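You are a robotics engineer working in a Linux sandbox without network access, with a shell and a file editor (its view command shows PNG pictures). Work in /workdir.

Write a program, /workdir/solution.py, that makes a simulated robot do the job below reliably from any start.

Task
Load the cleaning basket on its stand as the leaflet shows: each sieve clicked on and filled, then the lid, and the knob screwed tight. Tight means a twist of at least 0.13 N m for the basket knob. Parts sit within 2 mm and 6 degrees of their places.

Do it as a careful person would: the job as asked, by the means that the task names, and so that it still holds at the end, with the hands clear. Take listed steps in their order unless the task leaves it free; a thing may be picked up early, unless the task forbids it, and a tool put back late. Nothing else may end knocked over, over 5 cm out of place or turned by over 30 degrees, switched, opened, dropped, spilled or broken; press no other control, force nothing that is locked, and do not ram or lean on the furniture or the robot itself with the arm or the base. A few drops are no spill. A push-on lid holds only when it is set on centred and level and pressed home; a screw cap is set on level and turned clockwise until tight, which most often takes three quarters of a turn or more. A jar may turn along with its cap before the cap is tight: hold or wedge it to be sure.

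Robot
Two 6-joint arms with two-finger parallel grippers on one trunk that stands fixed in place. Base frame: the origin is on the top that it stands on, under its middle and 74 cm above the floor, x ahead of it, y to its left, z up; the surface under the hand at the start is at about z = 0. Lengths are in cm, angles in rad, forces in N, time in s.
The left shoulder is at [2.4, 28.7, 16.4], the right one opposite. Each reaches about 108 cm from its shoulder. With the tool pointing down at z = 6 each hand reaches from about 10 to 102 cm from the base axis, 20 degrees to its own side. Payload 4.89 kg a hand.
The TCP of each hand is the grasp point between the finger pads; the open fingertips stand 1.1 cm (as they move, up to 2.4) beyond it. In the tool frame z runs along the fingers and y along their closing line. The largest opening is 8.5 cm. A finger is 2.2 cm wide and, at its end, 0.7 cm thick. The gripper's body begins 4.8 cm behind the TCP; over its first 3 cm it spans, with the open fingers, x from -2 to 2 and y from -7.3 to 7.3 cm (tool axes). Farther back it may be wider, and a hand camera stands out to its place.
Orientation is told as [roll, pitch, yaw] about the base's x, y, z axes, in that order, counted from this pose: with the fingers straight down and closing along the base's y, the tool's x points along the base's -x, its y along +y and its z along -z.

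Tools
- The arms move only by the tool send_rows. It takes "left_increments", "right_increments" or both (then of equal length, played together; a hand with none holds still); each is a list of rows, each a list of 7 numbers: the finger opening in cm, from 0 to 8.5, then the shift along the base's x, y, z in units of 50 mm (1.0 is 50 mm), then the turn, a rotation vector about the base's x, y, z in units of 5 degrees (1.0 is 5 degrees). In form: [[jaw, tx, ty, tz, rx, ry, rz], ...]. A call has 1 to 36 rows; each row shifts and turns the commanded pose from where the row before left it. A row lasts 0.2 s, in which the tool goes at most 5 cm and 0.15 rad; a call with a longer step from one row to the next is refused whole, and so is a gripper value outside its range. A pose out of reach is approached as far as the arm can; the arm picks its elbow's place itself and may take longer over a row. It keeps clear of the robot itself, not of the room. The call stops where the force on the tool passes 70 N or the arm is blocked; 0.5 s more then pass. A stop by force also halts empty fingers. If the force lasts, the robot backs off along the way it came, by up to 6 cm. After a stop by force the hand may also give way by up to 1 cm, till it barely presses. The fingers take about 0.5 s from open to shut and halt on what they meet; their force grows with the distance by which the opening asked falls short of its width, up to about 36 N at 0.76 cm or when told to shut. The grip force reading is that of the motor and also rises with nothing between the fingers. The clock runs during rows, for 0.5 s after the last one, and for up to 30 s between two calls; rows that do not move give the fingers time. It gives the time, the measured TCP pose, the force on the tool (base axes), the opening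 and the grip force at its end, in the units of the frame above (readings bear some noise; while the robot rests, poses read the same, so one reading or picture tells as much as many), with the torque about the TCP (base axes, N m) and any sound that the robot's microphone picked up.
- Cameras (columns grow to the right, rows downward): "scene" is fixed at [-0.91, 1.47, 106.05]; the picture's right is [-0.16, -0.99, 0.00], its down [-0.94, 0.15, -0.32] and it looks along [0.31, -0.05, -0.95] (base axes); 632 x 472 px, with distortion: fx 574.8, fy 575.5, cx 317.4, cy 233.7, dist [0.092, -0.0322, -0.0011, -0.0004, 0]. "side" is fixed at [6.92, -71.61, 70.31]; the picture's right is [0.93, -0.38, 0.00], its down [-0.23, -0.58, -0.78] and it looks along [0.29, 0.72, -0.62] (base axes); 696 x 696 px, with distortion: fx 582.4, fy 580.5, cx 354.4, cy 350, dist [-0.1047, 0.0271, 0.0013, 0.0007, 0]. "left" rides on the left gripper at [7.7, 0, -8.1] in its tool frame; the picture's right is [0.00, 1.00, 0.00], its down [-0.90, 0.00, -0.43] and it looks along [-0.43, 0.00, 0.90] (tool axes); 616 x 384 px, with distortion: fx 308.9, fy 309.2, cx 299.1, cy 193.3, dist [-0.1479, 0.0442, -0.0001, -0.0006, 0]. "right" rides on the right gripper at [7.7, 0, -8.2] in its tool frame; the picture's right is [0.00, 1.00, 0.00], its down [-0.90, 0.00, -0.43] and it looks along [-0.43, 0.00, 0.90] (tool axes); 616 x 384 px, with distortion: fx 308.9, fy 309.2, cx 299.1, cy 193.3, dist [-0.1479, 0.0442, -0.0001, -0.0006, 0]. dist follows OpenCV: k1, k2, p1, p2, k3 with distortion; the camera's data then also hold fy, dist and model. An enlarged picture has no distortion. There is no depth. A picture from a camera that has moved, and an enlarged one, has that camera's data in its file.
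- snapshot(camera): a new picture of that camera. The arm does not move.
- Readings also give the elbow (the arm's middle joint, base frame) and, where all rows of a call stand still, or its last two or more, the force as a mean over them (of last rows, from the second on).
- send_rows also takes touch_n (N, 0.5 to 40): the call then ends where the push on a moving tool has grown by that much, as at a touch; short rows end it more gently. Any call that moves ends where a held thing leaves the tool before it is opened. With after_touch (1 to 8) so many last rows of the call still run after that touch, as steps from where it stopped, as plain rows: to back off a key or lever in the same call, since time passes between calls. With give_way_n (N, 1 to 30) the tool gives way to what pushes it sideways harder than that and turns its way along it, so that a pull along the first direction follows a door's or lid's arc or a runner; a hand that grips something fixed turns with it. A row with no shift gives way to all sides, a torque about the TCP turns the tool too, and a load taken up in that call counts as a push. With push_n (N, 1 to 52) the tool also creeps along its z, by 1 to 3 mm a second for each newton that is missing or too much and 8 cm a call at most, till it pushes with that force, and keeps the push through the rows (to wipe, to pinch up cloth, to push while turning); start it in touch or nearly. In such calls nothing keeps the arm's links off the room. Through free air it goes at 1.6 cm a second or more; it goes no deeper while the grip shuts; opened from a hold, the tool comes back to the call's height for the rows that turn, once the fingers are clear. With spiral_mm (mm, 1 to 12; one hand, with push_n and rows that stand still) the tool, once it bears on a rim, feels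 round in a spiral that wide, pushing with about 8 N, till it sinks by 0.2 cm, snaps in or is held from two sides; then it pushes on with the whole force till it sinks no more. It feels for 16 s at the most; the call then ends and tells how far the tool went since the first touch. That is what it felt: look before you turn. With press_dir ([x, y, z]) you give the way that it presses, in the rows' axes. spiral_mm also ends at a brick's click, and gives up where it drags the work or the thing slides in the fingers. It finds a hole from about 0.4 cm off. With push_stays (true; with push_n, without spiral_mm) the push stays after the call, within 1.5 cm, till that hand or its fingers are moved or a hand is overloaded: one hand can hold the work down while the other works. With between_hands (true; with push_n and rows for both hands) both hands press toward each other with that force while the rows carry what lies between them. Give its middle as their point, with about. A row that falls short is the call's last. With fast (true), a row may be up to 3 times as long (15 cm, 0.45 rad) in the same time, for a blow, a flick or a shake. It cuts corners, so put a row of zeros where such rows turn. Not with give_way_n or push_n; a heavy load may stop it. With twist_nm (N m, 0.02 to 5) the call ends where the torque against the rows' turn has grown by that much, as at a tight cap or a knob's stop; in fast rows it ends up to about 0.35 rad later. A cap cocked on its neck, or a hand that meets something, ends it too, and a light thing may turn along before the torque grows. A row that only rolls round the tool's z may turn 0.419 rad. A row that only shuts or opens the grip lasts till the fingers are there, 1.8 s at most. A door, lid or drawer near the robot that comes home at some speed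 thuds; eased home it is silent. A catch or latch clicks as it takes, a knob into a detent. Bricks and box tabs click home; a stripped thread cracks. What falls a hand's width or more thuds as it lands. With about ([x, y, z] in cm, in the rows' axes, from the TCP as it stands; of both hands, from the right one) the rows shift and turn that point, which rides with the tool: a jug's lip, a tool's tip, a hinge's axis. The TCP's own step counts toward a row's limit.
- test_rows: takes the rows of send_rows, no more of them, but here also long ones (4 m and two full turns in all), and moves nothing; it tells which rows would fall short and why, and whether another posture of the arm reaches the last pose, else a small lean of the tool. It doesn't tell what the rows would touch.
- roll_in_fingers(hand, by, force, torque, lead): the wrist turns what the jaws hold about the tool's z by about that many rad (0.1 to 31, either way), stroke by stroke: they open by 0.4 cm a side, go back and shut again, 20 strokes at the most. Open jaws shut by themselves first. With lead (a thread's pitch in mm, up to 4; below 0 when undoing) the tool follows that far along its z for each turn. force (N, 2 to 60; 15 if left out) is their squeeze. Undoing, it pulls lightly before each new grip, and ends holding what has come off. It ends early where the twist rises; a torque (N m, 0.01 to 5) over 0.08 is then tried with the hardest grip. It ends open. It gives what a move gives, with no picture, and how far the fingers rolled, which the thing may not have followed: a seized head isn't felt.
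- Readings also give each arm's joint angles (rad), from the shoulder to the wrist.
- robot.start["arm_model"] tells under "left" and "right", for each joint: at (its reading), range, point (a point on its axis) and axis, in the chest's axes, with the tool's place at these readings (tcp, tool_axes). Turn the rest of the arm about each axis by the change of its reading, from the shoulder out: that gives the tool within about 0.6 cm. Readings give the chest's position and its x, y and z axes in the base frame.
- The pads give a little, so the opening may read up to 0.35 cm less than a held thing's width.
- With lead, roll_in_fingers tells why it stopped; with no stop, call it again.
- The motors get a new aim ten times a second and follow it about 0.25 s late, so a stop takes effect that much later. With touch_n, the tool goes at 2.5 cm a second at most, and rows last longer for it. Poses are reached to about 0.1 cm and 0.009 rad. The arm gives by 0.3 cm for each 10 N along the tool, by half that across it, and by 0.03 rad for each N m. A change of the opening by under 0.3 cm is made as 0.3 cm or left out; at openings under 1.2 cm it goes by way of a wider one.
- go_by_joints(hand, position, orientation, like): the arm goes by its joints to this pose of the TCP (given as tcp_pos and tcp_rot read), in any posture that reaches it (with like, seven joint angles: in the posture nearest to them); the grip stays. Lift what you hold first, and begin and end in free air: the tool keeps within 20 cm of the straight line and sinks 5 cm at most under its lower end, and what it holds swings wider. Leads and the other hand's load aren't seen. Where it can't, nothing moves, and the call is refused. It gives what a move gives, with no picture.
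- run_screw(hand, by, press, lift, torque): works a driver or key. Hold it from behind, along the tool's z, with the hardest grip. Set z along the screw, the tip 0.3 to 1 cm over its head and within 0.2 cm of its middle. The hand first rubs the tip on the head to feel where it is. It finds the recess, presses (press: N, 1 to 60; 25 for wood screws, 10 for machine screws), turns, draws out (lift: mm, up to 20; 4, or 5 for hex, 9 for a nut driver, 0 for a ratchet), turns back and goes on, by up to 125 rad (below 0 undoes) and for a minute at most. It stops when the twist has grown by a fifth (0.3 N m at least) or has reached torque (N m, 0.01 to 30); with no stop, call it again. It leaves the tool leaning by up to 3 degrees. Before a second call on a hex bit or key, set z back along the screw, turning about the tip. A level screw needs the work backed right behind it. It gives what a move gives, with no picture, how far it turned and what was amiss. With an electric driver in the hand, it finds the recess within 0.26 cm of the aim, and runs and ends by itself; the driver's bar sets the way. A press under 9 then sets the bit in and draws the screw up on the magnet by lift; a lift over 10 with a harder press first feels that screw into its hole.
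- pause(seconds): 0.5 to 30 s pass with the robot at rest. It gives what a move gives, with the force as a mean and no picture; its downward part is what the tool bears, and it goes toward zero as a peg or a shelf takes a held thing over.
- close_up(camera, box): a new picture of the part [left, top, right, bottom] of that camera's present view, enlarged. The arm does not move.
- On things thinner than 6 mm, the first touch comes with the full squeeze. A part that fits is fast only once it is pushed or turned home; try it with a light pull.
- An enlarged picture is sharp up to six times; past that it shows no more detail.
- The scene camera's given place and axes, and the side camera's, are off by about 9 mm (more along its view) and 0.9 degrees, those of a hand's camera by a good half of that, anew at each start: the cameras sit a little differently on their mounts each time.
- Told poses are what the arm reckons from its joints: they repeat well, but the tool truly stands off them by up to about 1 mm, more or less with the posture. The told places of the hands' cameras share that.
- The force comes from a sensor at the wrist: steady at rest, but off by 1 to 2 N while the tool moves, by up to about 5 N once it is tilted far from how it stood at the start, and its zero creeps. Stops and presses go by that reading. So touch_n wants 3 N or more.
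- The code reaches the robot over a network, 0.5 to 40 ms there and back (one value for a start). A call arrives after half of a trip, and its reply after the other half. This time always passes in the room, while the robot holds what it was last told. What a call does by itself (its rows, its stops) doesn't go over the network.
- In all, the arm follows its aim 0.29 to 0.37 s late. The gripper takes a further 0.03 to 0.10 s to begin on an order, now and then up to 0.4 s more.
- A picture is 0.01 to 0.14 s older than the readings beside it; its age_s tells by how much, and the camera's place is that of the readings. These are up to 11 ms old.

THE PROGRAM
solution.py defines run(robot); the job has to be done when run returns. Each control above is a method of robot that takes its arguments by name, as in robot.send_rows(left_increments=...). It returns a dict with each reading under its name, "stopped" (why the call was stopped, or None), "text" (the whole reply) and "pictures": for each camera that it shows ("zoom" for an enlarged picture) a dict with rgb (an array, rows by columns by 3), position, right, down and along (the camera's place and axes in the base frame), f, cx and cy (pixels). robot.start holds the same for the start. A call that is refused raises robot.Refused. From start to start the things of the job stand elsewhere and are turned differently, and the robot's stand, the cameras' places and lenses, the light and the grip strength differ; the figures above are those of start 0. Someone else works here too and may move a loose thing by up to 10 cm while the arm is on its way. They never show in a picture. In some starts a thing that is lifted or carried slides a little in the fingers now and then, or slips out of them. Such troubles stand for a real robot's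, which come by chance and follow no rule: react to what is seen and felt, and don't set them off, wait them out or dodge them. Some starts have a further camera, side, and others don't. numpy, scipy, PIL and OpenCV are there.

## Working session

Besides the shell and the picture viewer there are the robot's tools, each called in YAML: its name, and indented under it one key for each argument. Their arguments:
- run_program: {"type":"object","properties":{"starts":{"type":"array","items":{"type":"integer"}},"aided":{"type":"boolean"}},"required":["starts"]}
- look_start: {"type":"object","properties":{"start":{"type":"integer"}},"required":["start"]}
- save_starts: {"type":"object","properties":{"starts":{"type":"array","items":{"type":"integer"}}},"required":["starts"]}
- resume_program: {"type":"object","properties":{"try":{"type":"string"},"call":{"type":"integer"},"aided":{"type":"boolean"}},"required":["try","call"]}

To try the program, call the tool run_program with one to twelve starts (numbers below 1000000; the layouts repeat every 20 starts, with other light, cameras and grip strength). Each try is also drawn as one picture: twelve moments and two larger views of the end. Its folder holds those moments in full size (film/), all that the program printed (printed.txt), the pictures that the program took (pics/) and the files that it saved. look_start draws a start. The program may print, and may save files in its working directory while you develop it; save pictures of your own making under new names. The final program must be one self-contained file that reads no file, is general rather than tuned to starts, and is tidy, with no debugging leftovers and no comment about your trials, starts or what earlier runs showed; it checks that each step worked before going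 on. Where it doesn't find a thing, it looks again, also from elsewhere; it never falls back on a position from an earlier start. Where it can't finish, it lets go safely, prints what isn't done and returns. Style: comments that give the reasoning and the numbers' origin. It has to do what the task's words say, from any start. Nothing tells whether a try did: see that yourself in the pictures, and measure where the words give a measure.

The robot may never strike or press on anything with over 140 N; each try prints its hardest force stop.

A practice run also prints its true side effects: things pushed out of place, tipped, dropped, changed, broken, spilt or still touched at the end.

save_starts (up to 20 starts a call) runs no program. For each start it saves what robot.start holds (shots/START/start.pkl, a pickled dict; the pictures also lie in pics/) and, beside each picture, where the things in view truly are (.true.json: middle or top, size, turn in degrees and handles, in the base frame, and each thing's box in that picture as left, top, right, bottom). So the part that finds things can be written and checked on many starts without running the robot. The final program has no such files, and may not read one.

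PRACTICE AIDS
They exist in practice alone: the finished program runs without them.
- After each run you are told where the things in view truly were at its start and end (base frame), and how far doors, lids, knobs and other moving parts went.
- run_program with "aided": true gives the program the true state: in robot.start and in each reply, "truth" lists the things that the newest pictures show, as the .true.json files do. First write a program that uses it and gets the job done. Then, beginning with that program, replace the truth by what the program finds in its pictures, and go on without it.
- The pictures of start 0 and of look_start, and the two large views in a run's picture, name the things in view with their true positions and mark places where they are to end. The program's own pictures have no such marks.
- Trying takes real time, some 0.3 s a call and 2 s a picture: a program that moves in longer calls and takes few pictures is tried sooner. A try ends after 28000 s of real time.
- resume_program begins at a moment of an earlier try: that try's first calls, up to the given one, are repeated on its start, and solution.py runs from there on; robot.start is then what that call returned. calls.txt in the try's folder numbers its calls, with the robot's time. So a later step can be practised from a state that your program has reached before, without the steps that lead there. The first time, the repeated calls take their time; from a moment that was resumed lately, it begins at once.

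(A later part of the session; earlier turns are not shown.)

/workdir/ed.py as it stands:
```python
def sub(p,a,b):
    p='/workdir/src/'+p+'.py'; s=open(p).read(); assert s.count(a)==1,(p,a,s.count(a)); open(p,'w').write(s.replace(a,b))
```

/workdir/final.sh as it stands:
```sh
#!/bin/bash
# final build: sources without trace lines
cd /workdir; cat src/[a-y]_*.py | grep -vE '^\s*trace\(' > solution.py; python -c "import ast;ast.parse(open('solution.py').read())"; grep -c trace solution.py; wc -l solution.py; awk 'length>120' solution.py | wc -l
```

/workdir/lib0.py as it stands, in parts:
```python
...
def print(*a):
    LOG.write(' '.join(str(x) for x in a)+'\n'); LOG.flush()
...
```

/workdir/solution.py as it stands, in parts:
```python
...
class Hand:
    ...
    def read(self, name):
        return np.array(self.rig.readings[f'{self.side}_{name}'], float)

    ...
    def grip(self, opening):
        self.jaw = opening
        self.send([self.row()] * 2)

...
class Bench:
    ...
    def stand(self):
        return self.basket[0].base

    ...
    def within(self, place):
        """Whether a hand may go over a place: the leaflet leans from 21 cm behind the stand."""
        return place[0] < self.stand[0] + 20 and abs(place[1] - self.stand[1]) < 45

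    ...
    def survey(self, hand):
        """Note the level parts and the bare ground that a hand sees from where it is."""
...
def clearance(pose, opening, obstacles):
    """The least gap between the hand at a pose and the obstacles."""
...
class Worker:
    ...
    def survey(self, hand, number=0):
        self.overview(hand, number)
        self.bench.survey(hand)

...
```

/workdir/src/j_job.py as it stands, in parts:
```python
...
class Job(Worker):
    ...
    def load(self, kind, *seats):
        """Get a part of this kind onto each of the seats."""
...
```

```bash
cd /workdir && cat > /tmp/e4.py <<'EOF'
import sys; sys.path.insert(0,'/workdir')
from ed import sub
sub('g_bench','''    def within(self, place):
        """Whether a hand may go over a place: the leaflet leans from 21 cm behind the stand."""
        return place[0] < self.stand[0] + 20 and abs(place[1] - self.stand[1]) < 45
''','''    def within(self, place, margin=0.0):
        """Whether a place is on the open table: the leaflet leans from 21 cm behind the stand."""
        return place[0] < self.stand[0] + 20 + margin and abs(place[1] - self.stand[1]) < 45 + margin
''')
sub('g_bench','''    def survey(self, hand):
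        """Note the level parts and the bare ground that a hand sees from where it is."""
''','''    def survey(self, hand, margin):
        """Note the bare ground that a hand sees from where it is, and the level parts
        up to a margin beyond the open table."""
''')
sub('g_bench','not self.within(spot - [3, 0, 0]) or','not self.within(spot, margin) or')
sub('g_bench','self.within(spot + [4, 0, 0])','self.within(spot, -4.0)')
sub('i_work','''        self.bench.survey(hand)
''','''        # Later looks go farther out, as someone may have moved a part by 10 cm.
        self.bench.survey(hand, 3.0 if number < 2 else 10.0)
''')
sub('c_parts','''SEAT_RADIUS = 3.1  # the sieves' seats''','''# Sizes and colours are those that a calibrated hand camera measures on the parts.
SEAT_RADIUS = 3.1  # the sieves' seats''')
EOF
python /tmp/e4.py; ./final.sh; python - <<'EOF'
import ast,builtins,re
src=open('/workdir/solution.py').read(); t=ast.parse(src)
names=[n.id for n in ast.walk(t) if isinstance(n,ast.Name) and isinstance(n.ctx,ast.Load)]+[n.attr for n in ast.walk(t) if isinstance(n,ast.Attribute) and isinstance(n.ctx,ast.Load)]
defs=[n.name for n in ast.walk(t) if isinstance(n,(ast.FunctionDef,ast.ClassDef))]+[a.asname or a.name for n in ast.walk(t) if isinstance(n,(ast.Import,ast.ImportFrom)) for a in n.names]
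stores=[n.id for n in ast.walk(t) if isinstance(n,ast.Name) and isinstance(n.ctx,ast.Store)]+[n.attr for n in ast.walk(t) if isinstance(n,ast.Attribute) and isinstance(n.ctx,ast.Store)]
args=[a.arg for n in ast.walk(t) if isinstance(n,ast.arguments) for a in n.args+n.kwonlyargs+[x for x in (n.vararg,n.kwarg) if x]]+[n.name for n in ast.walk(t) if isinstance(n,ast.ExceptHandler)]
print('unused',sorted({d for d in defs+stores if d not in names}))
print('undefined',sorted({n.id for n in ast.walk(t) if isinstance(n,ast.Name) and isinstance(n.ctx,ast.Load)}-set(defs+stores+args)-set(dir(builtins))))
for f in ast.walk(t):
    if isinstance(f,ast.FunctionDef):
        st={n.id for n in ast.walk(f) if isinstance(n,ast.Name) and isinstance(n.ctx,ast.Store)}|{a.arg for a in f.args.args}; ld={n.id for n in ast.walk(f) if isinstance(n,ast.Name) and isinstance(n.ctx,ast.Load)}
        if st-ld-{'_','self'}: print(f.name,st-ld)
EOF
sed -n '/def survey(self, hand, margin)/,/def pick_out/p' solution.py
```

```text
0
1594 solution.py
0
unused ['_', '__eq__', 'cost', 'run']
undefined []
survey {'score', '_'}
plan {'cost'}
    def survey(self, hand, margin):
        """Note the bare ground that a hand sees from where it is, and the level parts
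        up to a margin beyond the open table."""
        wide = self.look(hand)
        flat = wide.sample(wide.project(self.GRID), cv2.GaussianBlur(wide.img, (0, 0), 0.8))
        # The table's own mottling stays under 17 levels from cell to cell.
        smooth = cv2.morphologyEx(flat, cv2.MORPH_GRADIENT, np.ones((3, 3))).max(-1) < 17
        self.bare = np.where(wide.sees(self.GRID), smooth, self.bare)
        middle = at_height(hand.pos + [8, 0, 0], 0)
        # Small parts lie on the table or on the posts of a board, 1.6 cm up.
        for kinds, height, depth in ((DISCS, 0.3, 0.5), (SMALL, 0.9, 1.1)):
            spots = sorted((found for kind in kinds if kind != YELLOW
                            for found in detect([wide], kind.circles, middle + height * UP, 30, 0.15, 0.24)),
                           key=lambda found: -found[0])
            for thing in [thing for thing in self.loose if thing.kind in kinds and thing.tilt < 0.1]:
                in_view = wide.sees(square(thing.base, 1, thing.kind.radius)).all() and apart(thing.base, middle) < 28
                if in_view and not any(apart(spot, thing.base) < 1.2 for _, spot in spots):
                    self.forget(thing)
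            done = [thing.base for thing in self.loose]
            for score, spot in spots:
                if not self.within(spot, margin) or any(apart(spot, place) < 1.6 for place in done) or any(
                        apart(spot, thing.base) < 5.4 for thing in self.loose + self.basket
                        if thing.kind.radius > 4):
                    continue
                view = self.look(hand, spot + UP, kinds[0].radius + 1.3)
                thing = recognise(view, kinds, spot, 1.2, depth)
                done.append(spot)
                # A level part shows two thirds of its edges or more, a tilted or upturned one about a third.
                if is_clear([view], thing, 0.6) and apart(thing.base, self.stand) > 5:
                    self.note(thing)
                    done.append(thing.base)
                elif thing.match > 0.25 and self.within(spot) and all(apart(spot, place) > 4 for place in self.unclear):
                    self.unclear.append(at_height(spot, 0))

    def pick_out(self, views, kind, place):
```

```bash
cd /workdir && python - <<'EOF'
from ed import sub
sub('g_bench','for score, spot in spots:','for _, spot in spots:')
sub('i_work','for cost, grip in sorted(costs):','for _, grip in sorted(costs):')
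sub('i_work',"clearance(pose, grip.opening, obstacles), cost)","clearance(pose, grip.opening, obstacles))")
EOF
./final.sh; cp solution.py final_b.py; rm -rf src_b; cp -r src src_b
```

```text
0
1594 solution.py
0
```

run_program:
  starts: [217,326,80,81,82,83,84,85,88,89,93,99]

```text
start 217: the program ran to its end; ended at 885 s after 647 calls; force stops 0; side effects: none; picture: runs/038_start217/film.png
truly, at the start (base frame, cm): empty steel case middle [22.0, -16.2, 2.0], turned -104.0 degrees; empty steel case middle [22.7, -22.4, 2.0], turned -79.0 degrees; empty steel case middle [23.4, -28.6, 2.0], turned -54.0 degrees; gold bezel middle [27.6, -15.6, 1.8], turned -104.0 degrees; gold bezel middle [28.3, -21.8, 1.8], turned -79.0 degrees; gold bezel middle [29.0, -27.9, 1.8], turned -54.0 degrees; copper case cover middle [33.1, -15.0, 1.8], turned -104.0 degrees; copper case cover middle [33.8, -21.2, 1.8], turned -79.0 degrees; copper case cover middle [34.5, -27.3, 1.8], turned -54.0 degrees; gauze lid middle [40.2, -0.7, 0.6], turned -62.0 degrees; red rimmed sieve middle [17.8, 10.2, 1.6], turned -116.0 degrees; yellow rimmed sieve middle [22.1, 27.3, 1.6], turned 75.0 degrees; blue rimmed sieve middle [42.0, 16.0, 2.2], turned -90.0 degrees; basket knob middle [49.0, -28.2, 0.9], turned 144.0 degrees; basket leaflet middle [61.4, 0.9, 13.3], turned -96.0 degrees; winding key middle [38.9, -41.2, 2.3], turned -90.0 degrees
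truly, at the end (base frame, cm): empty steel case middle [33.6, 0.0, 2.9], turned -89.0 degrees; empty steel case middle [28.9, 2.7, 2.9], turned -149.0 degrees; empty steel case middle [29.0, -2.8, 2.9], turned -29.0 degrees; gold bezel middle [33.5, 0.1, 5.0], turned -102.0 degrees; gold bezel middle [28.8, 2.7, 5.0], turned -136.0 degrees; gold bezel middle [29.0, -2.8, 5.0], turned 7.0 degrees; copper case cover middle [33.6, 0.1, 7.4], turned -101.0 degrees; copper case cover middle [28.9, 2.6, 7.4], turned -137.0 degrees; copper case cover middle [29.0, -2.8, 7.4], turned 6.0 degrees; gauze lid middle [30.5, -0.1, 9.7], turned -63.0 degrees; red rimmed sieve middle [30.5, 0.0, 3.8], turned -89.0 degrees; yellow rimmed sieve middle [30.5, 0.0, 6.1], turned 31.0 degrees; blue rimmed sieve middle [30.5, 0.0, 9.0], turned -89.0 degrees; basket knob middle [30.5, 0.0, 11.0], turned 127.0 degrees; pallet anchor middle [32.5, -40.7, 2.7], turned -90.0 degrees; winding key middle [38.9, -41.2, 2.3], turned -90.0 degrees
The basket is loaded and its knob is tight.

start 326: the program ran to its end; ended at 9380 s after 3621 calls; force stops 0; side effects: none; picture: runs/038_start326/film.png
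truly, at the start (base frame, cm): empty steel case middle [18.7, -12.1, 2.0], turned -149.0 degrees; empty steel case middle [14.8, -17.0, 2.0], turned -124.0 degrees; empty steel case middle [11.0, -21.8, 2.0], turned -99.0 degrees; gold bezel middle [23.1, -15.6, 1.8], turned -149.0 degrees; gold bezel middle [19.2, -20.4, 1.8], turned -124.0 degrees; gold bezel middle [15.4, -25.3, 1.8], turned -99.0 degrees; copper case cover middle [27.5, -19.1, 1.8], turned -149.0 degrees; copper case cover middle [23.6, -23.9, 1.8], turned -124.0 degrees; copper case cover middle [19.7, -28.8, 1.8], turned -99.0 degrees; gauze lid middle [44.7, 1.4, 0.6], turned -95.0 degrees; red rimmed sieve middle [19.6, 14.4, 1.6], turned -56.0 degrees; yellow rimmed sieve middle [36.8, 31.0, 1.6], turned 53.0 degrees; blue rimmed sieve middle [42.6, 14.9, 2.2], turned -92.0 degrees; basket knob middle [35.9, -8.7, 0.9], turned 171.0 degrees; basket leaflet middle [63.3, -4.7, 13.3], turned -89.0 degrees; winding key middle [38.9, -41.2, 2.3], turned -90.0 degrees
truly, at the end (base frame, cm): empty steel case middle [33.6, 0.0, 2.9], turned -89.0 degrees; empty steel case middle [28.8, 2.7, 2.9], turned -149.0 degrees; empty steel case middle [29.1, -2.8, 2.9], turned -28.0 degrees; gold bezel middle [33.5, 0.1, 5.0], turned -147.0 degrees; gold bezel middle [28.9, 2.6, 5.0], turned 179.0 degrees; gold bezel middle [29.0, -2.8, 5.0], turned -38.0 degrees; copper case cover middle [33.6, 0.1, 7.4], turned -143.0 degrees; copper case cover middle [23.6, -23.9, 1.8], turned -124.0 degrees; copper case cover middle [28.8, 2.7, 7.4], turned -159.0 degrees; gauze lid middle [44.7, 1.4, 0.6], turned -95.0 degrees; red rimmed sieve middle [30.5, 0.0, 3.8], turned -89.0 degrees; yellow rimmed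 sieve middle [30.5, 0.0, 6.1], turned 32.0 degrees; blue rimmed sieve middle [30.5, 0.0, 9.0], turned -88.0 degrees; basket knob middle [40.9, -10.9, 0.9], turned 169.0 degrees; pallet anchor middle [32.5, -40.8, 2.7], turned -90.0 degrees; winding key middle [38.9, -41.2, 2.3], turned -90.0 degrees
making room: the basket knob is not where it was
putting in the copper covers: no copper cover is to be seen
putting in the copper covers: no copper cover is to be seen
putting in the copper covers: no copper cover is to be seen
putting in the copper covers: no copper cover is to be seen
putting in the copper covers: no copper cover is to be seen
putting in the copper covers: no copper cover is to be seen
putting in the copper covers: no copper cover is to be seen
putting in the copper covers: no copper cover is to be seen
putting in the copper covers: no copper cover is to be seen
putting in the copper covers: no copper cover is to be seen
putting in the copper covers: no copper cover is to be seen
putting in the copper covers: no copper cover is to be seen
Not done: putting in the copper covers, and the steps after it.

start 80: the program ran to its end; ended at 952 s after 652 calls; force stops 0; side effects: none; picture: runs/038_start80/film.png
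truly, at the start (base frame, cm): empty steel case middle [22.8, -15.6, 2.0], turned -130.0 degrees; empty steel case middle [20.7, -21.5, 2.0], turned -105.0 degrees; empty steel case middle [18.6, -27.3, 2.0], turned -80.0 degrees; gold bezel middle [28.1, -17.5, 1.8], turned -130.0 degrees; gold bezel middle [26.0, -23.4, 1.8], turned -105.0 degrees; gold bezel middle [23.9, -29.2, 1.8], turned -80.0 degrees; copper case cover middle [33.3, -19.4, 1.8], turned -130.0 degrees; copper case cover middle [31.3, -25.2, 1.8], turned -105.0 degrees; copper case cover middle [29.2, -31.1, 1.8], turned -80.0 degrees; gauze lid middle [43.0, -1.5, 0.6], turned -111.0 degrees; red rimmed sieve middle [25.9, 15.9, 1.6], turned 77.0 degrees; yellow rimmed sieve middle [32.9, 33.2, 1.6], turned 126.0 degrees; blue rimmed sieve middle [41.7, 15.3, 2.2], turned -97.0 degrees; basket knob middle [49.4, -22.4, 0.9], turned 55.0 degrees; basket leaflet middle [62.6, 0.0, 13.3], turned -90.0 degrees; winding key middle [38.9, -41.2, 2.3], turned -90.0 degrees
truly, at the end (base frame, cm): empty steel case middle [33.5, 0.0, 2.9], turned -90.0 degrees; empty steel case middle [28.9, 2.7, 2.9], turned -150.0 degrees; empty steel case middle [29.0, -2.8, 2.9], turned -30.0 degrees; gold bezel middle [33.6, 0.0, 5.0], turned -130.0 degrees; gold bezel middle [28.9, 2.7, 5.0], turned -164.0 degrees; gold bezel middle [29.0, -2.8, 5.0], turned -17.0 degrees; copper case cover middle [33.6, 0.1, 7.4], turned -127.0 degrees; copper case cover middle [28.9, 2.6, 7.4], turned -159.0 degrees; copper case cover middle [29.0, -2.7, 7.4], turned -16.0 degrees; gauze lid middle [30.5, 0.0, 9.7], turned -134.0 degrees; red rimmed sieve middle [30.5, 0.0, 3.8], turned 30.0 degrees; yellow rimmed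 sieve middle [30.5, 0.0, 6.1], turned 151.0 degrees; blue rimmed sieve middle [30.5, 0.0, 9.0], turned -88.0 degrees; basket knob middle [30.5, 0.0, 11.0], turned 50.0 degrees; pallet anchor middle [32.5, -40.8, 2.7], turned -90.0 degrees; winding key middle [38.9, -41.2, 2.3], turned -90.0 degrees
screwing on the knob: the basket knob is not between the fingers
The basket is loaded and its knob is tight.

start 81: the program ran to its end; ended at 813 s after 570 calls; force stops 0; side effects: none; picture: runs/038_start81/film.png
truly, at the start (base frame, cm): empty steel case middle [26.1, -15.7, 2.0], turned -128.0 degrees; empty steel case middle [24.2, -21.6, 2.0], turned -103.0 degrees; empty steel case middle [22.3, -27.5, 2.0], turned -78.0 degrees; gold bezel middle [31.4, -17.5, 1.8], turned -128.0 degrees; gold bezel middle [29.5, -23.4, 1.8], turned -103.0 degrees; gold bezel middle [27.6, -29.3, 1.8], turned -78.0 degrees; copper case cover middle [36.8, -19.2, 1.8], turned -128.0 degrees; copper case cover middle [34.9, -25.1, 1.8], turned -103.0 degrees; copper case cover middle [33.0, -31.0, 1.8], turned -78.0 degrees; gauze lid middle [43.5, 1.9, 0.6], turned -88.0 degrees; red rimmed sieve middle [16.2, 0.9, 1.6], turned 82.0 degrees; yellow rimmed sieve middle [35.0, 34.5, 1.6], turned 92.0 degrees; blue rimmed sieve middle [40.1, 18.0, 2.2], turned 95.0 degrees; basket knob middle [45.4, -30.4, 0.9], turned -159.0 degrees; basket leaflet middle [63.0, -2.3, 13.3], turned -88.0 degrees; winding key middle [38.9, -41.2, 2.3], turned -90.0 degrees
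truly, at the end (base frame, cm): empty steel case middle [33.5, 0.0, 2.9], turned -90.0 degrees; empty steel case middle [28.9, 2.8, 2.9], turned -149.0 degrees; empty steel case middle [28.9, -2.7, 2.9], turned -30.0 degrees; gold bezel middle [33.6, 0.0, 5.0], turned -128.0 degrees; gold bezel middle [28.9, 2.7, 5.0], turned -163.0 degrees; gold bezel middle [28.9, -2.7, 5.0], turned -18.0 degrees; copper case cover middle [33.6, 0.1, 7.4], turned -128.0 degrees; copper case cover middle [28.9, 2.6, 7.4], turned -161.0 degrees; copper case cover middle [28.9, -2.7, 7.4], turned -18.0 degrees; gauze lid middle [30.5, -0.1, 9.7], turned -68.0 degrees; red rimmed sieve middle [30.5, 0.0, 3.8], turned 150.0 degrees; yellow rimmed sieve middle [30.5, 0.0, 6.1], turned 150.0 degrees; blue rimmed sieve middle [30.5, 0.0, 9.0], turned 151.0 degrees; basket knob middle [30.5, 0.0, 11.0], turned 180.0 degrees; pallet anchor middle [32.5, -40.7, 2.7], turned -90.0 degrees; winding key middle [38.9, -41.2, 2.3], turned -90.0 degrees
The basket is loaded and its knob is tight.

start 82: the program ran to its end; ended at 831 s after 597 calls; force stops 0; side effects: none; picture: runs/038_start82/film.png
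truly, at the start (base frame, cm): empty steel case middle [30.3, -15.2, 2.0], turned -102.0 degrees; empty steel case middle [31.2, -21.3, 2.0], turned -77.0 degrees; empty steel case middle [32.0, -27.5, 2.0], turned -52.0 degrees; gold bezel middle [35.9, -14.4, 1.8], turned -102.0 degrees; gold bezel middle [36.7, -20.6, 1.8], turned -77.0 degrees; gold bezel middle [37.5, -26.7, 1.8], turned -52.0 degrees; copper case cover middle [41.4, -13.7, 1.8], turned -102.0 degrees; copper case cover middle [42.3, -19.8, 1.8], turned -77.0 degrees; copper case cover middle [43.1, -25.9, 1.8], turned -52.0 degrees; gauze lid middle [40.4, -0.6, 0.6], turned 34.0 degrees; red rimmed sieve middle [21.3, 13.7, 1.6], turned -109.0 degrees; yellow rimmed sieve middle [36.5, 31.4, 1.6], turned 59.0 degrees; blue rimmed sieve middle [41.9, 15.8, 2.2], turned -91.0 degrees; basket knob middle [21.6, -4.2, 0.9], turned -96.0 degrees; basket leaflet middle [62.5, -4.3, 13.3], turned -87.0 degrees; winding key middle [38.9, -41.2, 2.3], turned -90.0 degrees
truly, at the end (base frame, cm): empty steel case middle [33.5, 0.0, 2.9], turned -89.0 degrees; empty steel case middle [28.9, 2.7, 2.9], turned -149.0 degrees; empty steel case middle [28.9, -2.8, 2.9], turned -30.0 degrees; gold bezel middle [33.6, 0.0, 5.0], turned -103.0 degrees; gold bezel middle [29.0, 2.7, 5.0], turned -137.0 degrees; gold bezel middle [28.9, -2.8, 5.0], turned 8.0 degrees; copper case cover middle [33.6, 0.0, 7.4], turned -100.0 degrees; copper case cover middle [29.0, 2.7, 7.4], turned -136.0 degrees; copper case cover middle [29.0, -2.7, 7.4], turned 5.0 degrees; gauze lid middle [30.5, 0.0, 9.7], turned 31.0 degrees; red rimmed sieve middle [30.5, 0.0, 3.8], turned -89.0 degrees; yellow rimmed sieve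 middle [30.5, 0.0, 6.1], turned 30.0 degrees; blue rimmed sieve middle [30.5, 0.0, 9.0], turned -90.0 degrees; basket knob middle [30.5, 0.0, 11.0], turned -120.0 degrees; pallet anchor middle [32.5, -40.8, 2.7], turned -90.0 degrees; winding key middle [38.9, -41.2, 2.3], turned -90.0 degrees
The basket is loaded and its knob is tight.

start 83: the program ran to its end; ended at 1028 s after 755 calls; force stops 0; side effects: none; picture: runs/038_start83/film.png
truly, at the start (base frame, cm): empty steel case middle [21.7, -19.8, 2.0], turned -101.0 degrees; empty steel case middle [22.6, -25.9, 2.0], turned -76.0 degrees; empty steel case middle [23.5, -32.0, 2.0], turned -51.0 degrees; gold bezel middle [27.2, -18.9, 1.8], turned -101.0 degrees; gold bezel middle [28.1, -25.1, 1.8], turned -76.0 degrees; gold bezel middle [29.1, -31.2, 1.8], turned -51.0 degrees; copper case cover middle [32.8, -18.1, 1.8], turned -101.0 degrees; copper case cover middle [33.7, -24.2, 1.8], turned -76.0 degrees; copper case cover middle [34.6, -30.4, 1.8], turned -51.0 degrees; gauze lid middle [37.5, -4.4, 0.6], turned -90.0 degrees; red rimmed sieve middle [21.8, 7.5, 1.6], turned -95.0 degrees; yellow rimmed sieve middle [9.1, 22.7, 1.6], turned 178.0 degrees; blue rimmed sieve middle [38.7, 10.4, 2.2], turned -171.0 degrees; basket knob middle [17.0, -3.2, 0.9], turned -150.0 degrees; basket leaflet middle [58.5, -2.1, 13.3], turned -90.0 degrees; winding key middle [33.9, -46.2, 2.3], turned -90.0 degrees
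truly, at the end (base frame, cm): empty steel case middle [28.6, -5.0, 2.9], turned -90.0 degrees; empty steel case middle [24.0, -2.3, 2.9], turned -150.0 degrees; empty steel case middle [24.0, -7.7, 2.9], turned -30.0 degrees; gold bezel middle [28.6, -5.0, 5.0], turned -101.0 degrees; gold bezel middle [23.9, -2.3, 5.0], turned -135.0 degrees; gold bezel middle [24.0, -7.8, 5.0], turned 9.0 degrees; copper case cover middle [28.7, -5.0, 7.4], turned -100.0 degrees; copper case cover middle [23.9, -2.3, 7.4], turned -137.0 degrees; copper case cover middle [24.0, -7.7, 7.4], turned 7.0 degrees; gauze lid middle [25.5, -5.0, 9.7], turned -57.0 degrees; red rimmed sieve middle [25.5, -5.0, 3.8], turned -90.0 degrees; yellow rimmed sieve middle [25.5, -5.0, 6.1], turned 151.0 degrees; blue rimmed sieve middle [25.5, -5.0, 9.0], turned 151.0 degrees; basket knob middle [25.5, -5.0, 11.0], turned -167.0 degrees; winding key middle [33.9, -46.2, 2.3], turned -90.0 degrees; pallet anchor middle [27.5, -45.8, 2.7], turned -90.0 degrees
putting in the steel cases: the right hand did not arrive (stopped in row 3 (right hand): the held thing left the tool; the commanded pose is now the measured one)
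The basket is loaded and its knob is tight.

start 84: the program ran to its end; ended at 903 s after 682 calls; force stops 0; side effects: none; picture: runs/038_start84/film.png
truly, at the start (base frame, cm): empty steel case middle [30.7, -16.0, 2.0], turned -117.0 degrees; empty steel case middle [29.9, -22.2, 2.0], turned -92.0 degrees; empty steel case middle [29.2, -28.3, 2.0], turned -67.0 degrees; gold bezel middle [36.2, -16.6, 1.8], turned -117.0 degrees; gold bezel middle [35.5, -22.8, 1.8], turned -92.0 degrees; gold bezel middle [34.8, -29.0, 1.8], turned -67.0 degrees; copper case cover middle [41.8, -17.3, 1.8], turned -117.0 degrees; copper case cover middle [41.1, -23.5, 1.8], turned -92.0 degrees; copper case cover middle [40.4, -29.6, 1.8], turned -67.0 degrees; gauze lid middle [43.3, 6.5, 0.6], turned -175.0 degrees; red rimmed sieve middle [28.2, 14.3, 1.6], turned 158.0 degrees; yellow rimmed sieve middle [30.3, 35.1, 1.6], turned -96.0 degrees; blue rimmed sieve middle [43.9, 20.4, 2.2], turned 90.0 degrees; basket knob middle [7.4, -17.5, 0.9], turned 53.0 degrees; basket leaflet middle [63.4, -1.9, 13.3], turned -90.0 degrees; winding key middle [38.9, -41.2, 2.3], turned -90.0 degrees
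truly, at the end (base frame, cm): empty steel case middle [33.6, 0.0, 2.9], turned -90.0 degrees; empty steel case middle [29.0, 2.7, 2.9], turned -150.0 degrees; empty steel case middle [29.0, -2.7, 2.9], turned -30.0 degrees; gold bezel middle [33.6, -0.1, 5.0], turned -118.0 degrees; gold bezel middle [28.9, 2.7, 5.0], turned -153.0 degrees; gold bezel middle [28.8, -2.7, 5.0], turned -9.0 degrees; copper case cover middle [33.6, 0.0, 7.4], turned -119.0 degrees; copper case cover middle [28.9, 2.7, 7.4], turned -152.0 degrees; copper case cover middle [28.9, -2.7, 7.4], turned -7.0 degrees; gauze lid middle [30.5, 0.0, 9.7], turned -177.0 degrees; red rimmed sieve middle [30.5, 0.0, 3.8], turned 150.0 degrees; yellow rimmed sieve middle [30.5, 0.0, 6.1], turned -91.0 degrees; blue rimmed sieve middle [30.5, 0.0, 9.0], turned 30.0 degrees; basket knob middle [30.5, 0.0, 11.0], turned 30.0 degrees; pallet anchor middle [32.5, -40.7, 2.7], turned -90.0 degrees; winding key middle [38.9, -41.2, 2.3], turned -90.0 degrees
screwing on the knob: the basket knob is not between the fingers
The basket is loaded and its knob is tight.

start 85: the program ran to its end; ended at 869 s after 594 calls; force stops 0; side effects: none; picture: runs/038_start85/film.png
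truly, at the start (base frame, cm): empty steel case middle [26.9, -12.2, 2.0], turned -123.0 degrees; empty steel case middle [25.6, -18.2, 2.0], turned -98.0 degrees; empty steel case middle [24.2, -24.3, 2.0], turned -73.0 degrees; gold bezel middle [32.4, -13.4, 1.8], turned -123.0 degrees; gold bezel middle [31.0, -19.5, 1.8], turned -98.0 degrees; gold bezel middle [29.6, -25.5, 1.8], turned -73.0 degrees; copper case cover middle [37.9, -14.7, 1.8], turned -123.0 degrees; copper case cover middle [36.5, -20.7, 1.8], turned -98.0 degrees; copper case cover middle [35.1, -26.8, 1.8], turned -73.0 degrees; gauze lid middle [42.8, 0.9, 0.6], turned -94.0 degrees; red rimmed sieve middle [27.7, 17.7, 1.6], turned -94.0 degrees; yellow rimmed sieve middle [36.0, 37.8, 1.6], turned 36.0 degrees; blue rimmed sieve middle [44.0, 16.9, 2.2], turned -84.0 degrees; basket knob middle [24.7, 3.1, 0.9], turned -67.0 degrees; winding key middle [38.9, -41.2, 2.3], turned -90.0 degrees; basket leaflet middle [62.9, -1.9, 13.3], turned -91.0 degrees
truly, at the end (base frame, cm): empty steel case middle [33.6, 0.0, 2.9], turned -90.0 degrees; empty steel case middle [29.0, 2.7, 2.9], turned -149.0 degrees; empty steel case middle [29.0, -2.8, 2.9], turned -30.0 degrees; gold bezel middle [33.6, 0.0, 5.0], turned -123.0 degrees; gold bezel middle [28.9, 2.6, 5.0], turned -157.0 degrees; gold bezel middle [29.0, -2.8, 5.0], turned -12.0 degrees; copper case cover middle [33.5, 0.1, 7.4], turned -123.0 degrees; copper case cover middle [28.8, 2.7, 7.4], turned -158.0 degrees; copper case cover middle [29.0, -2.7, 7.4], turned -11.0 degrees; gauze lid middle [30.5, 0.0, 9.7], turned -59.0 degrees; red rimmed sieve middle [30.5, 0.0, 3.8], turned 30.0 degrees; yellow rimmed sieve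 middle [30.5, 0.0, 6.1], turned 31.0 degrees; blue rimmed sieve middle [30.5, 0.0, 9.0], turned -88.0 degrees; basket knob middle [30.5, 0.0, 11.0], turned -82.0 degrees; pallet anchor middle [32.5, -40.7, 2.7], turned -90.0 degrees; winding key middle [38.9, -41.2, 2.3], turned -90.0 degrees
clicking on the red sieve: the left hand did not arrive (stopped in row 11 (left hand): the held thing left the tool; the commanded pose is now the measured one)
The basket is loaded and its knob is tight.

start 88: the program ran to its end; ended at 987 s after 729 calls; force stops 0; side effects: none; picture: runs/038_start88/film.png
truly, at the start (base frame, cm): empty steel case middle [25.7, -26.6, 2.0], turned -117.0 degrees; empty steel case middle [25.0, -32.8, 2.0], turned -92.0 degrees; empty steel case middle [24.2, -38.9, 2.0], turned -67.0 degrees; gold bezel middle [31.3, -27.3, 1.8], turned -117.0 degrees; gold bezel middle [30.5, -33.5, 1.8], turned -92.0 degrees; gold bezel middle [29.8, -39.6, 1.8], turned -67.0 degrees; copper case cover middle [36.8, -28.0, 1.8], turned -117.0 degrees; copper case cover middle [36.1, -34.1, 1.8], turned -92.0 degrees; copper case cover middle [35.3, -40.3, 1.8], turned -67.0 degrees; gauze lid middle [44.3, -7.7, 0.6], turned -93.0 degrees; red rimmed sieve middle [15.6, -1.9, 1.6], turned -168.0 degrees; yellow rimmed sieve middle [43.1, 24.1, 1.6], turned 176.0 degrees; blue rimmed sieve middle [41.6, 8.0, 2.2], turned -82.0 degrees; basket knob middle [47.2, -29.3, 0.9], turned 168.0 degrees; basket leaflet middle [62.9, -9.0, 13.3], turned -88.0 degrees; winding key middle [38.9, -51.2, 2.3], turned -90.0 degrees
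truly, at the end (base frame, cm): empty steel case middle [33.5, -9.9, 2.9], turned -89.0 degrees; empty steel case middle [28.9, -7.3, 2.9], turned -149.0 degrees; empty steel case middle [29.0, -12.8, 2.9], turned -29.0 degrees; gold bezel middle [33.6, -10.0, 5.0], turned -115.0 degrees; gold bezel middle [28.8, -7.3, 5.0], turned -150.0 degrees; gold bezel middle [29.0, -12.8, 5.0], turned -6.0 degrees; copper case cover middle [33.5, -10.0, 7.4], turned -117.0 degrees; copper case cover middle [28.9, -7.3, 7.4], turned -151.0 degrees; copper case cover middle [28.9, -12.7, 7.4], turned -5.0 degrees; gauze lid middle [30.5, -10.0, 9.7], turned -71.0 degrees; red rimmed sieve middle [30.5, -10.0, 3.8], turned 151.0 degrees; yellow rimmed sieve middle [30.5, -10.0, 6.1], turned 151.0 degrees; blue rimmed sieve middle [30.5, -10.0, 9.0], turned -89.0 degrees; basket knob middle [30.5, -10.0, 11.0], turned 142.0 degrees; case parts board middle [30.5, -33.5, 0.9], turned -97.0 degrees; pallet anchor middle [32.5, -50.8, 2.7], turned -90.0 degrees
screwing on the knob: the basket knob is not between the fingers
The basket is loaded and its knob is tight.

start 89: the program ran to its end; ended at 937 s after 682 calls; force stops 0; side effects: none; picture: runs/038_start89/film.png
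truly, at the start (base frame, cm): empty steel case middle [25.6, -30.0, 2.0], turned -79.0 degrees; empty steel case middle [28.9, -35.3, 2.0], turned -54.0 degrees; empty steel case middle [32.1, -40.6, 2.0], turned -29.0 degrees; gold bezel middle [30.4, -27.1, 1.8], turned -79.0 degrees; gold bezel middle [33.6, -32.4, 1.8], turned -54.0 degrees; gold bezel middle [36.9, -37.7, 1.8], turned -29.0 degrees; copper case cover middle [35.2, -24.2, 1.8], turned -79.0 degrees; copper case cover middle [38.4, -29.5, 1.8], turned -54.0 degrees; copper case cover middle [41.6, -34.8, 1.8], turned -29.0 degrees; gauze lid middle [37.7, -9.4, 0.6], turned -133.0 degrees; red rimmed sieve middle [18.9, 7.8, 1.6], turned -115.0 degrees; yellow rimmed sieve middle [17.7, 26.3, 1.6], turned 159.0 degrees; blue rimmed sieve middle [39.0, 9.7, 2.2], turned -88.0 degrees; basket knob middle [20.6, -5.3, 0.9], turned 12.0 degrees; basket leaflet middle [57.0, -13.3, 13.3], turned -90.0 degrees; winding key middle [33.9, -51.2, 2.3], turned -90.0 degrees
truly, at the end (base frame, cm): empty steel case middle [28.6, -10.0, 2.9], turned -89.0 degrees; empty steel case middle [23.9, -7.3, 2.9], turned -149.0 degrees; empty steel case middle [24.0, -12.7, 2.9], turned -30.0 degrees; gold bezel middle [28.6, -9.9, 5.0], turned -79.0 degrees; gold bezel middle [23.9, -7.3, 5.0], turned -112.0 degrees; gold bezel middle [23.9, -12.6, 5.0], turned 32.0 degrees; copper case cover middle [28.6, -10.0, 7.4], turned -81.0 degrees; copper case cover middle [24.0, -7.2, 7.4], turned -119.0 degrees; copper case cover middle [23.8, -12.7, 7.4], turned 25.0 degrees; gauze lid middle [25.5, -10.0, 9.7], turned -104.0 degrees; red rimmed sieve middle [25.5, -10.0, 3.8], turned -90.0 degrees; yellow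 rimmed sieve middle [25.5, -10.0, 6.1], turned 150.0 degrees; blue rimmed sieve middle [25.5, -10.0, 9.0], turned -91.0 degrees; basket knob middle [25.5, -10.0, 11.0], turned -16.0 degrees; case parts board middle [33.6, -32.4, 0.9], turned -59.0 degrees; winding key middle [33.9, -51.2, 2.3], turned -90.0 degrees
The basket is loaded and its knob is tight.

start 93: the program ran to its end; ended at 936 s after 735 calls; force stops 0; side effects: none; picture: runs/038_start93/film.png
truly, at the start (base frame, cm): empty steel case middle [25.8, -19.9, 2.0], turned -110.0 degrees; empty steel case middle [25.7, -26.1, 2.0], turned -85.0 degrees; empty steel case middle [25.7, -32.3, 2.0], turned -60.0 degrees; gold bezel middle [31.4, -19.9, 1.8], turned -110.0 degrees; gold bezel middle [31.3, -26.1, 1.8], turned -85.0 degrees; gold bezel middle [31.3, -32.3, 1.8], turned -60.0 degrees; copper case cover middle [37.0, -19.9, 1.8], turned -110.0 degrees; copper case cover middle [36.9, -26.1, 1.8], turned -85.0 degrees; copper case cover middle [36.9, -32.3, 1.8], turned -60.0 degrees; gauze lid middle [16.4, 6.6, 0.6], turned -148.0 degrees; red rimmed sieve middle [34.8, 27.9, 1.6], turned 93.0 degrees; yellow rimmed sieve middle [11.7, 25.7, 1.6], turned -109.0 degrees; blue rimmed sieve middle [37.0, 11.0, 2.2], turned -90.0 degrees; basket knob middle [7.0, -20.8, 0.9], turned 119.0 degrees; basket leaflet middle [55.8, -8.0, 13.3], turned -94.0 degrees; case parts board middle [31.3, -26.1, 0.9], turned -90.0 degrees
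truly, at the end (base frame, cm): empty steel case middle [28.6, -5.0, 2.9], turned -90.0 degrees; empty steel case middle [24.0, -2.3, 2.9], turned -150.0 degrees; empty steel case middle [24.0, -7.8, 2.9], turned -31.0 degrees; gold bezel middle [28.6, -4.9, 5.0], turned -109.0 degrees; gold bezel middle [23.9, -2.3, 5.0], turned -144.0 degrees; gold bezel middle [24.0, -7.8, 5.0], turned 0.0 degrees; copper case cover middle [28.6, -5.0, 7.4], turned -111.0 degrees; copper case cover middle [23.8, -2.3, 7.4], turned -143.0 degrees; copper case cover middle [24.0, -7.7, 7.4], turned 2.0 degrees; gauze lid middle [25.6, -5.0, 9.7], turned -137.0 degrees; red rimmed sieve middle [25.5, -5.0, 3.8], turned 150.0 degrees; yellow rimmed sieve middle [25.5, -5.0, 6.1], turned -89.0 degrees; blue rimmed sieve middle [25.5, -5.0, 9.0], turned -89.0 degrees; basket knob middle [25.5, -5.0, 11.0], turned 102.0 degrees; winding key middle [33.9, -46.2, 2.3], turned -90.0 degrees; case parts board middle [31.3, -26.1, 0.9], turned -90.0 degrees
clicking on the red sieve: the red sieve is not where it was
The basket is loaded and its knob is tight.

start 99: the program ran to its end; ended at 870 s after 692 calls; force stops 0; side effects: none; picture: runs/038_start99/film.png
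truly, at the start (base frame, cm): empty steel case middle [24.7, -14.6, 2.0], turned -139.0 degrees; empty steel case middle [21.7, -20.0, 2.0], turned -114.0 degrees; empty steel case middle [18.7, -25.4, 2.0], turned -89.0 degrees; gold bezel middle [29.6, -17.3, 1.8], turned -139.0 degrees; gold bezel middle [26.6, -22.7, 1.8], turned -114.0 degrees; gold bezel middle [23.5, -28.1, 1.8], turned -89.0 degrees; copper case cover middle [34.5, -20.0, 1.8], turned -139.0 degrees; copper case cover middle [31.5, -25.4, 1.8], turned -114.0 degrees; copper case cover middle [28.4, -30.9, 1.8], turned -89.0 degrees; gauze lid middle [43.2, 0.6, 0.6], turned -94.0 degrees; red rimmed sieve middle [16.4, 15.3, 1.6], turned 180.0 degrees; yellow rimmed sieve middle [25.4, 38.6, 1.6], turned -3.0 degrees; blue rimmed sieve middle [42.7, 17.5, 2.2], turned -173.0 degrees; basket knob middle [45.8, -18.6, 0.9], turned 74.0 degrees; basket leaflet middle [63.5, 1.3, 13.3], turned -90.0 degrees; winding key middle [38.9, -41.2, 2.3], turned -90.0 degrees
truly, at the end (base frame, cm): empty steel case middle [33.6, -0.1, 2.9], turned -90.0 degrees; empty steel case middle [28.9, 2.8, 2.9], turned -150.0 degrees; empty steel case middle [29.0, -2.7, 2.9], turned -30.0 degrees; gold bezel middle [33.6, -0.1, 5.0], turned -141.0 degrees; gold bezel middle [29.1, 2.8, 5.0], turned -165.0 degrees; gold bezel middle [28.8, -2.7, 5.0], turned -17.0 degrees; copper case cover middle [33.6, -0.2, 7.4], turned -145.0 degrees; copper case cover middle [29.2, 2.8, 7.4], turned -176.0 degrees; copper case cover middle [28.8, -2.7, 7.4], turned -33.0 degrees; gauze lid middle [30.6, 0.0, 9.6], turned -77.0 degrees; red rimmed sieve middle [30.5, 0.0, 3.8], turned 150.0 degrees; yellow rimmed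 sieve middle [30.5, 0.0, 6.1], turned 29.0 degrees; blue rimmed sieve middle [30.5, 0.0, 9.0], turned 147.0 degrees; basket knob middle [30.5, 0.0, 11.0], turned 43.0 degrees; pallet anchor middle [32.5, -40.7, 2.7], turned -90.0 degrees; winding key middle [38.9, -41.2, 2.3], turned -90.0 degrees
The basket is loaded and its knob is tight.
```

```bash
cd /workdir && for d in runs/038*; do echo $d $(stat -c '%w %y' $d/film.png | awk '{print substr($2,1,5),substr($5,1,5)}') $(stat -c %y $d/pics/000_scene.png | cut -c12-16); done; python lf.py '038*'; ls runs/038_start326/pics | wc -l; python - <<'EOF'
import json,glob,numpy as np,cv2
P=np.array([23.6,-23.9,1.9]); out=[]
for j in sorted(glob.glob('/workdir/runs/038_start326/pics/*_zoom.json'),key=lambda f:int(f.split('/')[-1].split('_')[0])):
    c=json.load(open(j)); l=np.array([c['right'],c['down'],c['along']])@(P-c['position']); u=l[:2]/l[2]*c['f']+[c['cx'],c['cy']]
    if l[2]>0 and np.abs(u/[c.get('width',616),c.get('height',384)]-0.5).max()<0.3: out.append((j,np.round(c['position'],0).tolist(),round(c['f']/l[2])))
print(len(out),list(c))
seen=[];ims=[]
for j,p,s in out:
    if not any(np.abs(np.subtract(p,q)).max()<2 for q in seen):
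        seen.append(p); print(j.split('/')[-1],p,s); im=cv2.imread(j[:-4]+'png'); cv2.putText(im,j.split('/')[-1][:-10],(3,20),0,.8,(255,255,255),2); ims.append(cv2.resize(im,(462,288)))
ims=ims[:12]; ims+=[ims[0]*0]*(-len(ims)%4)
cv2.imwrite('/workdir/v/a.png',np.vstack([np.hstack(ims[i:i+4]) for i in range(0,len(ims),4)]))
EOF
```

```text
runs/038_start217 05:57 00:00 00:00
runs/038_start326 10:21 00:00 00:00
runs/038_start80 06:00 00:00 00:00
runs/038_start81 05:56 00:00 00:00
runs/038_start82 05:55 00:00 00:00
runs/038_start83 06:03 00:00 00:00
runs/038_start84 05:58 00:00 00:00
runs/038_start85 05:57 00:00 00:00
runs/038_start88 06:00 00:00 00:00
runs/038_start89 05:58 00:00 00:00
runs/038_start93 05:59 00:00 00:00
runs/038_start99 05:57 00:00 00:00
038_start217  basket 81/146 0.0px
038_start326  basket 98/145 0.0px
038_start80  basket 81/150 0.0px
038_start81  basket 74/150 0.1px  moveme 0/34 -1.0px <<<
038_start82  basket 127/150 0.0px
038_start83  basket 16/104 0.1px  moveme 0/60 -1.0px <<<
038_start84  basket 97/150 0.0px
038_start85  basket 114/150 0.0px
038_start88  basket 63/135 0.0px
038_start89  basket 118/150 0.0px
038_start93  basket 109/150 0.0px  moveme 0/21 -1.0px <<<
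038_start99  basket 138/148 0.0px  moveme 47/65 0.0px
4570
118 ['position', 'right', 'down', 'along', 'f', 'cx', 'cy', 'age_s']
072_zoom.json [12.0, -20.0, 44.0] 54
493_zoom.json [23.0, -4.0, 44.0] 53
522_zoom.json [22.0, -32.0, 44.0] 50
564_zoom.json [15.0, 12.0, 44.0] 54
623_zoom.json [19.0, -18.0, 25.0] 27
625_zoom.json [19.0, -30.0, 25.0] 26
641_zoom.json [15.0, -23.0, 25.0] 25
643_zoom.json [15.0, -35.0, 25.0] 25
838_zoom.json [22.0, -13.0, 25.0] 29
840_zoom.json [22.0, -25.0, 25.0] 28
1377_zoom.json [11.0, -19.0, 25.0] 26
1379_zoom.json [19.0, -28.0, 25.0] 26
1384_zoom.json [24.0, -32.0, 25.0] 26
1595_zoom.json [27.0, -11.0, 25.0] 26
1597_zoom.json [19.0, -21.0, 25.0] 26
1611_zoom.json [24.0, -16.0, 25.0] 27
1613_zoom.json [16.0, -25.0, 25.0] 26
```

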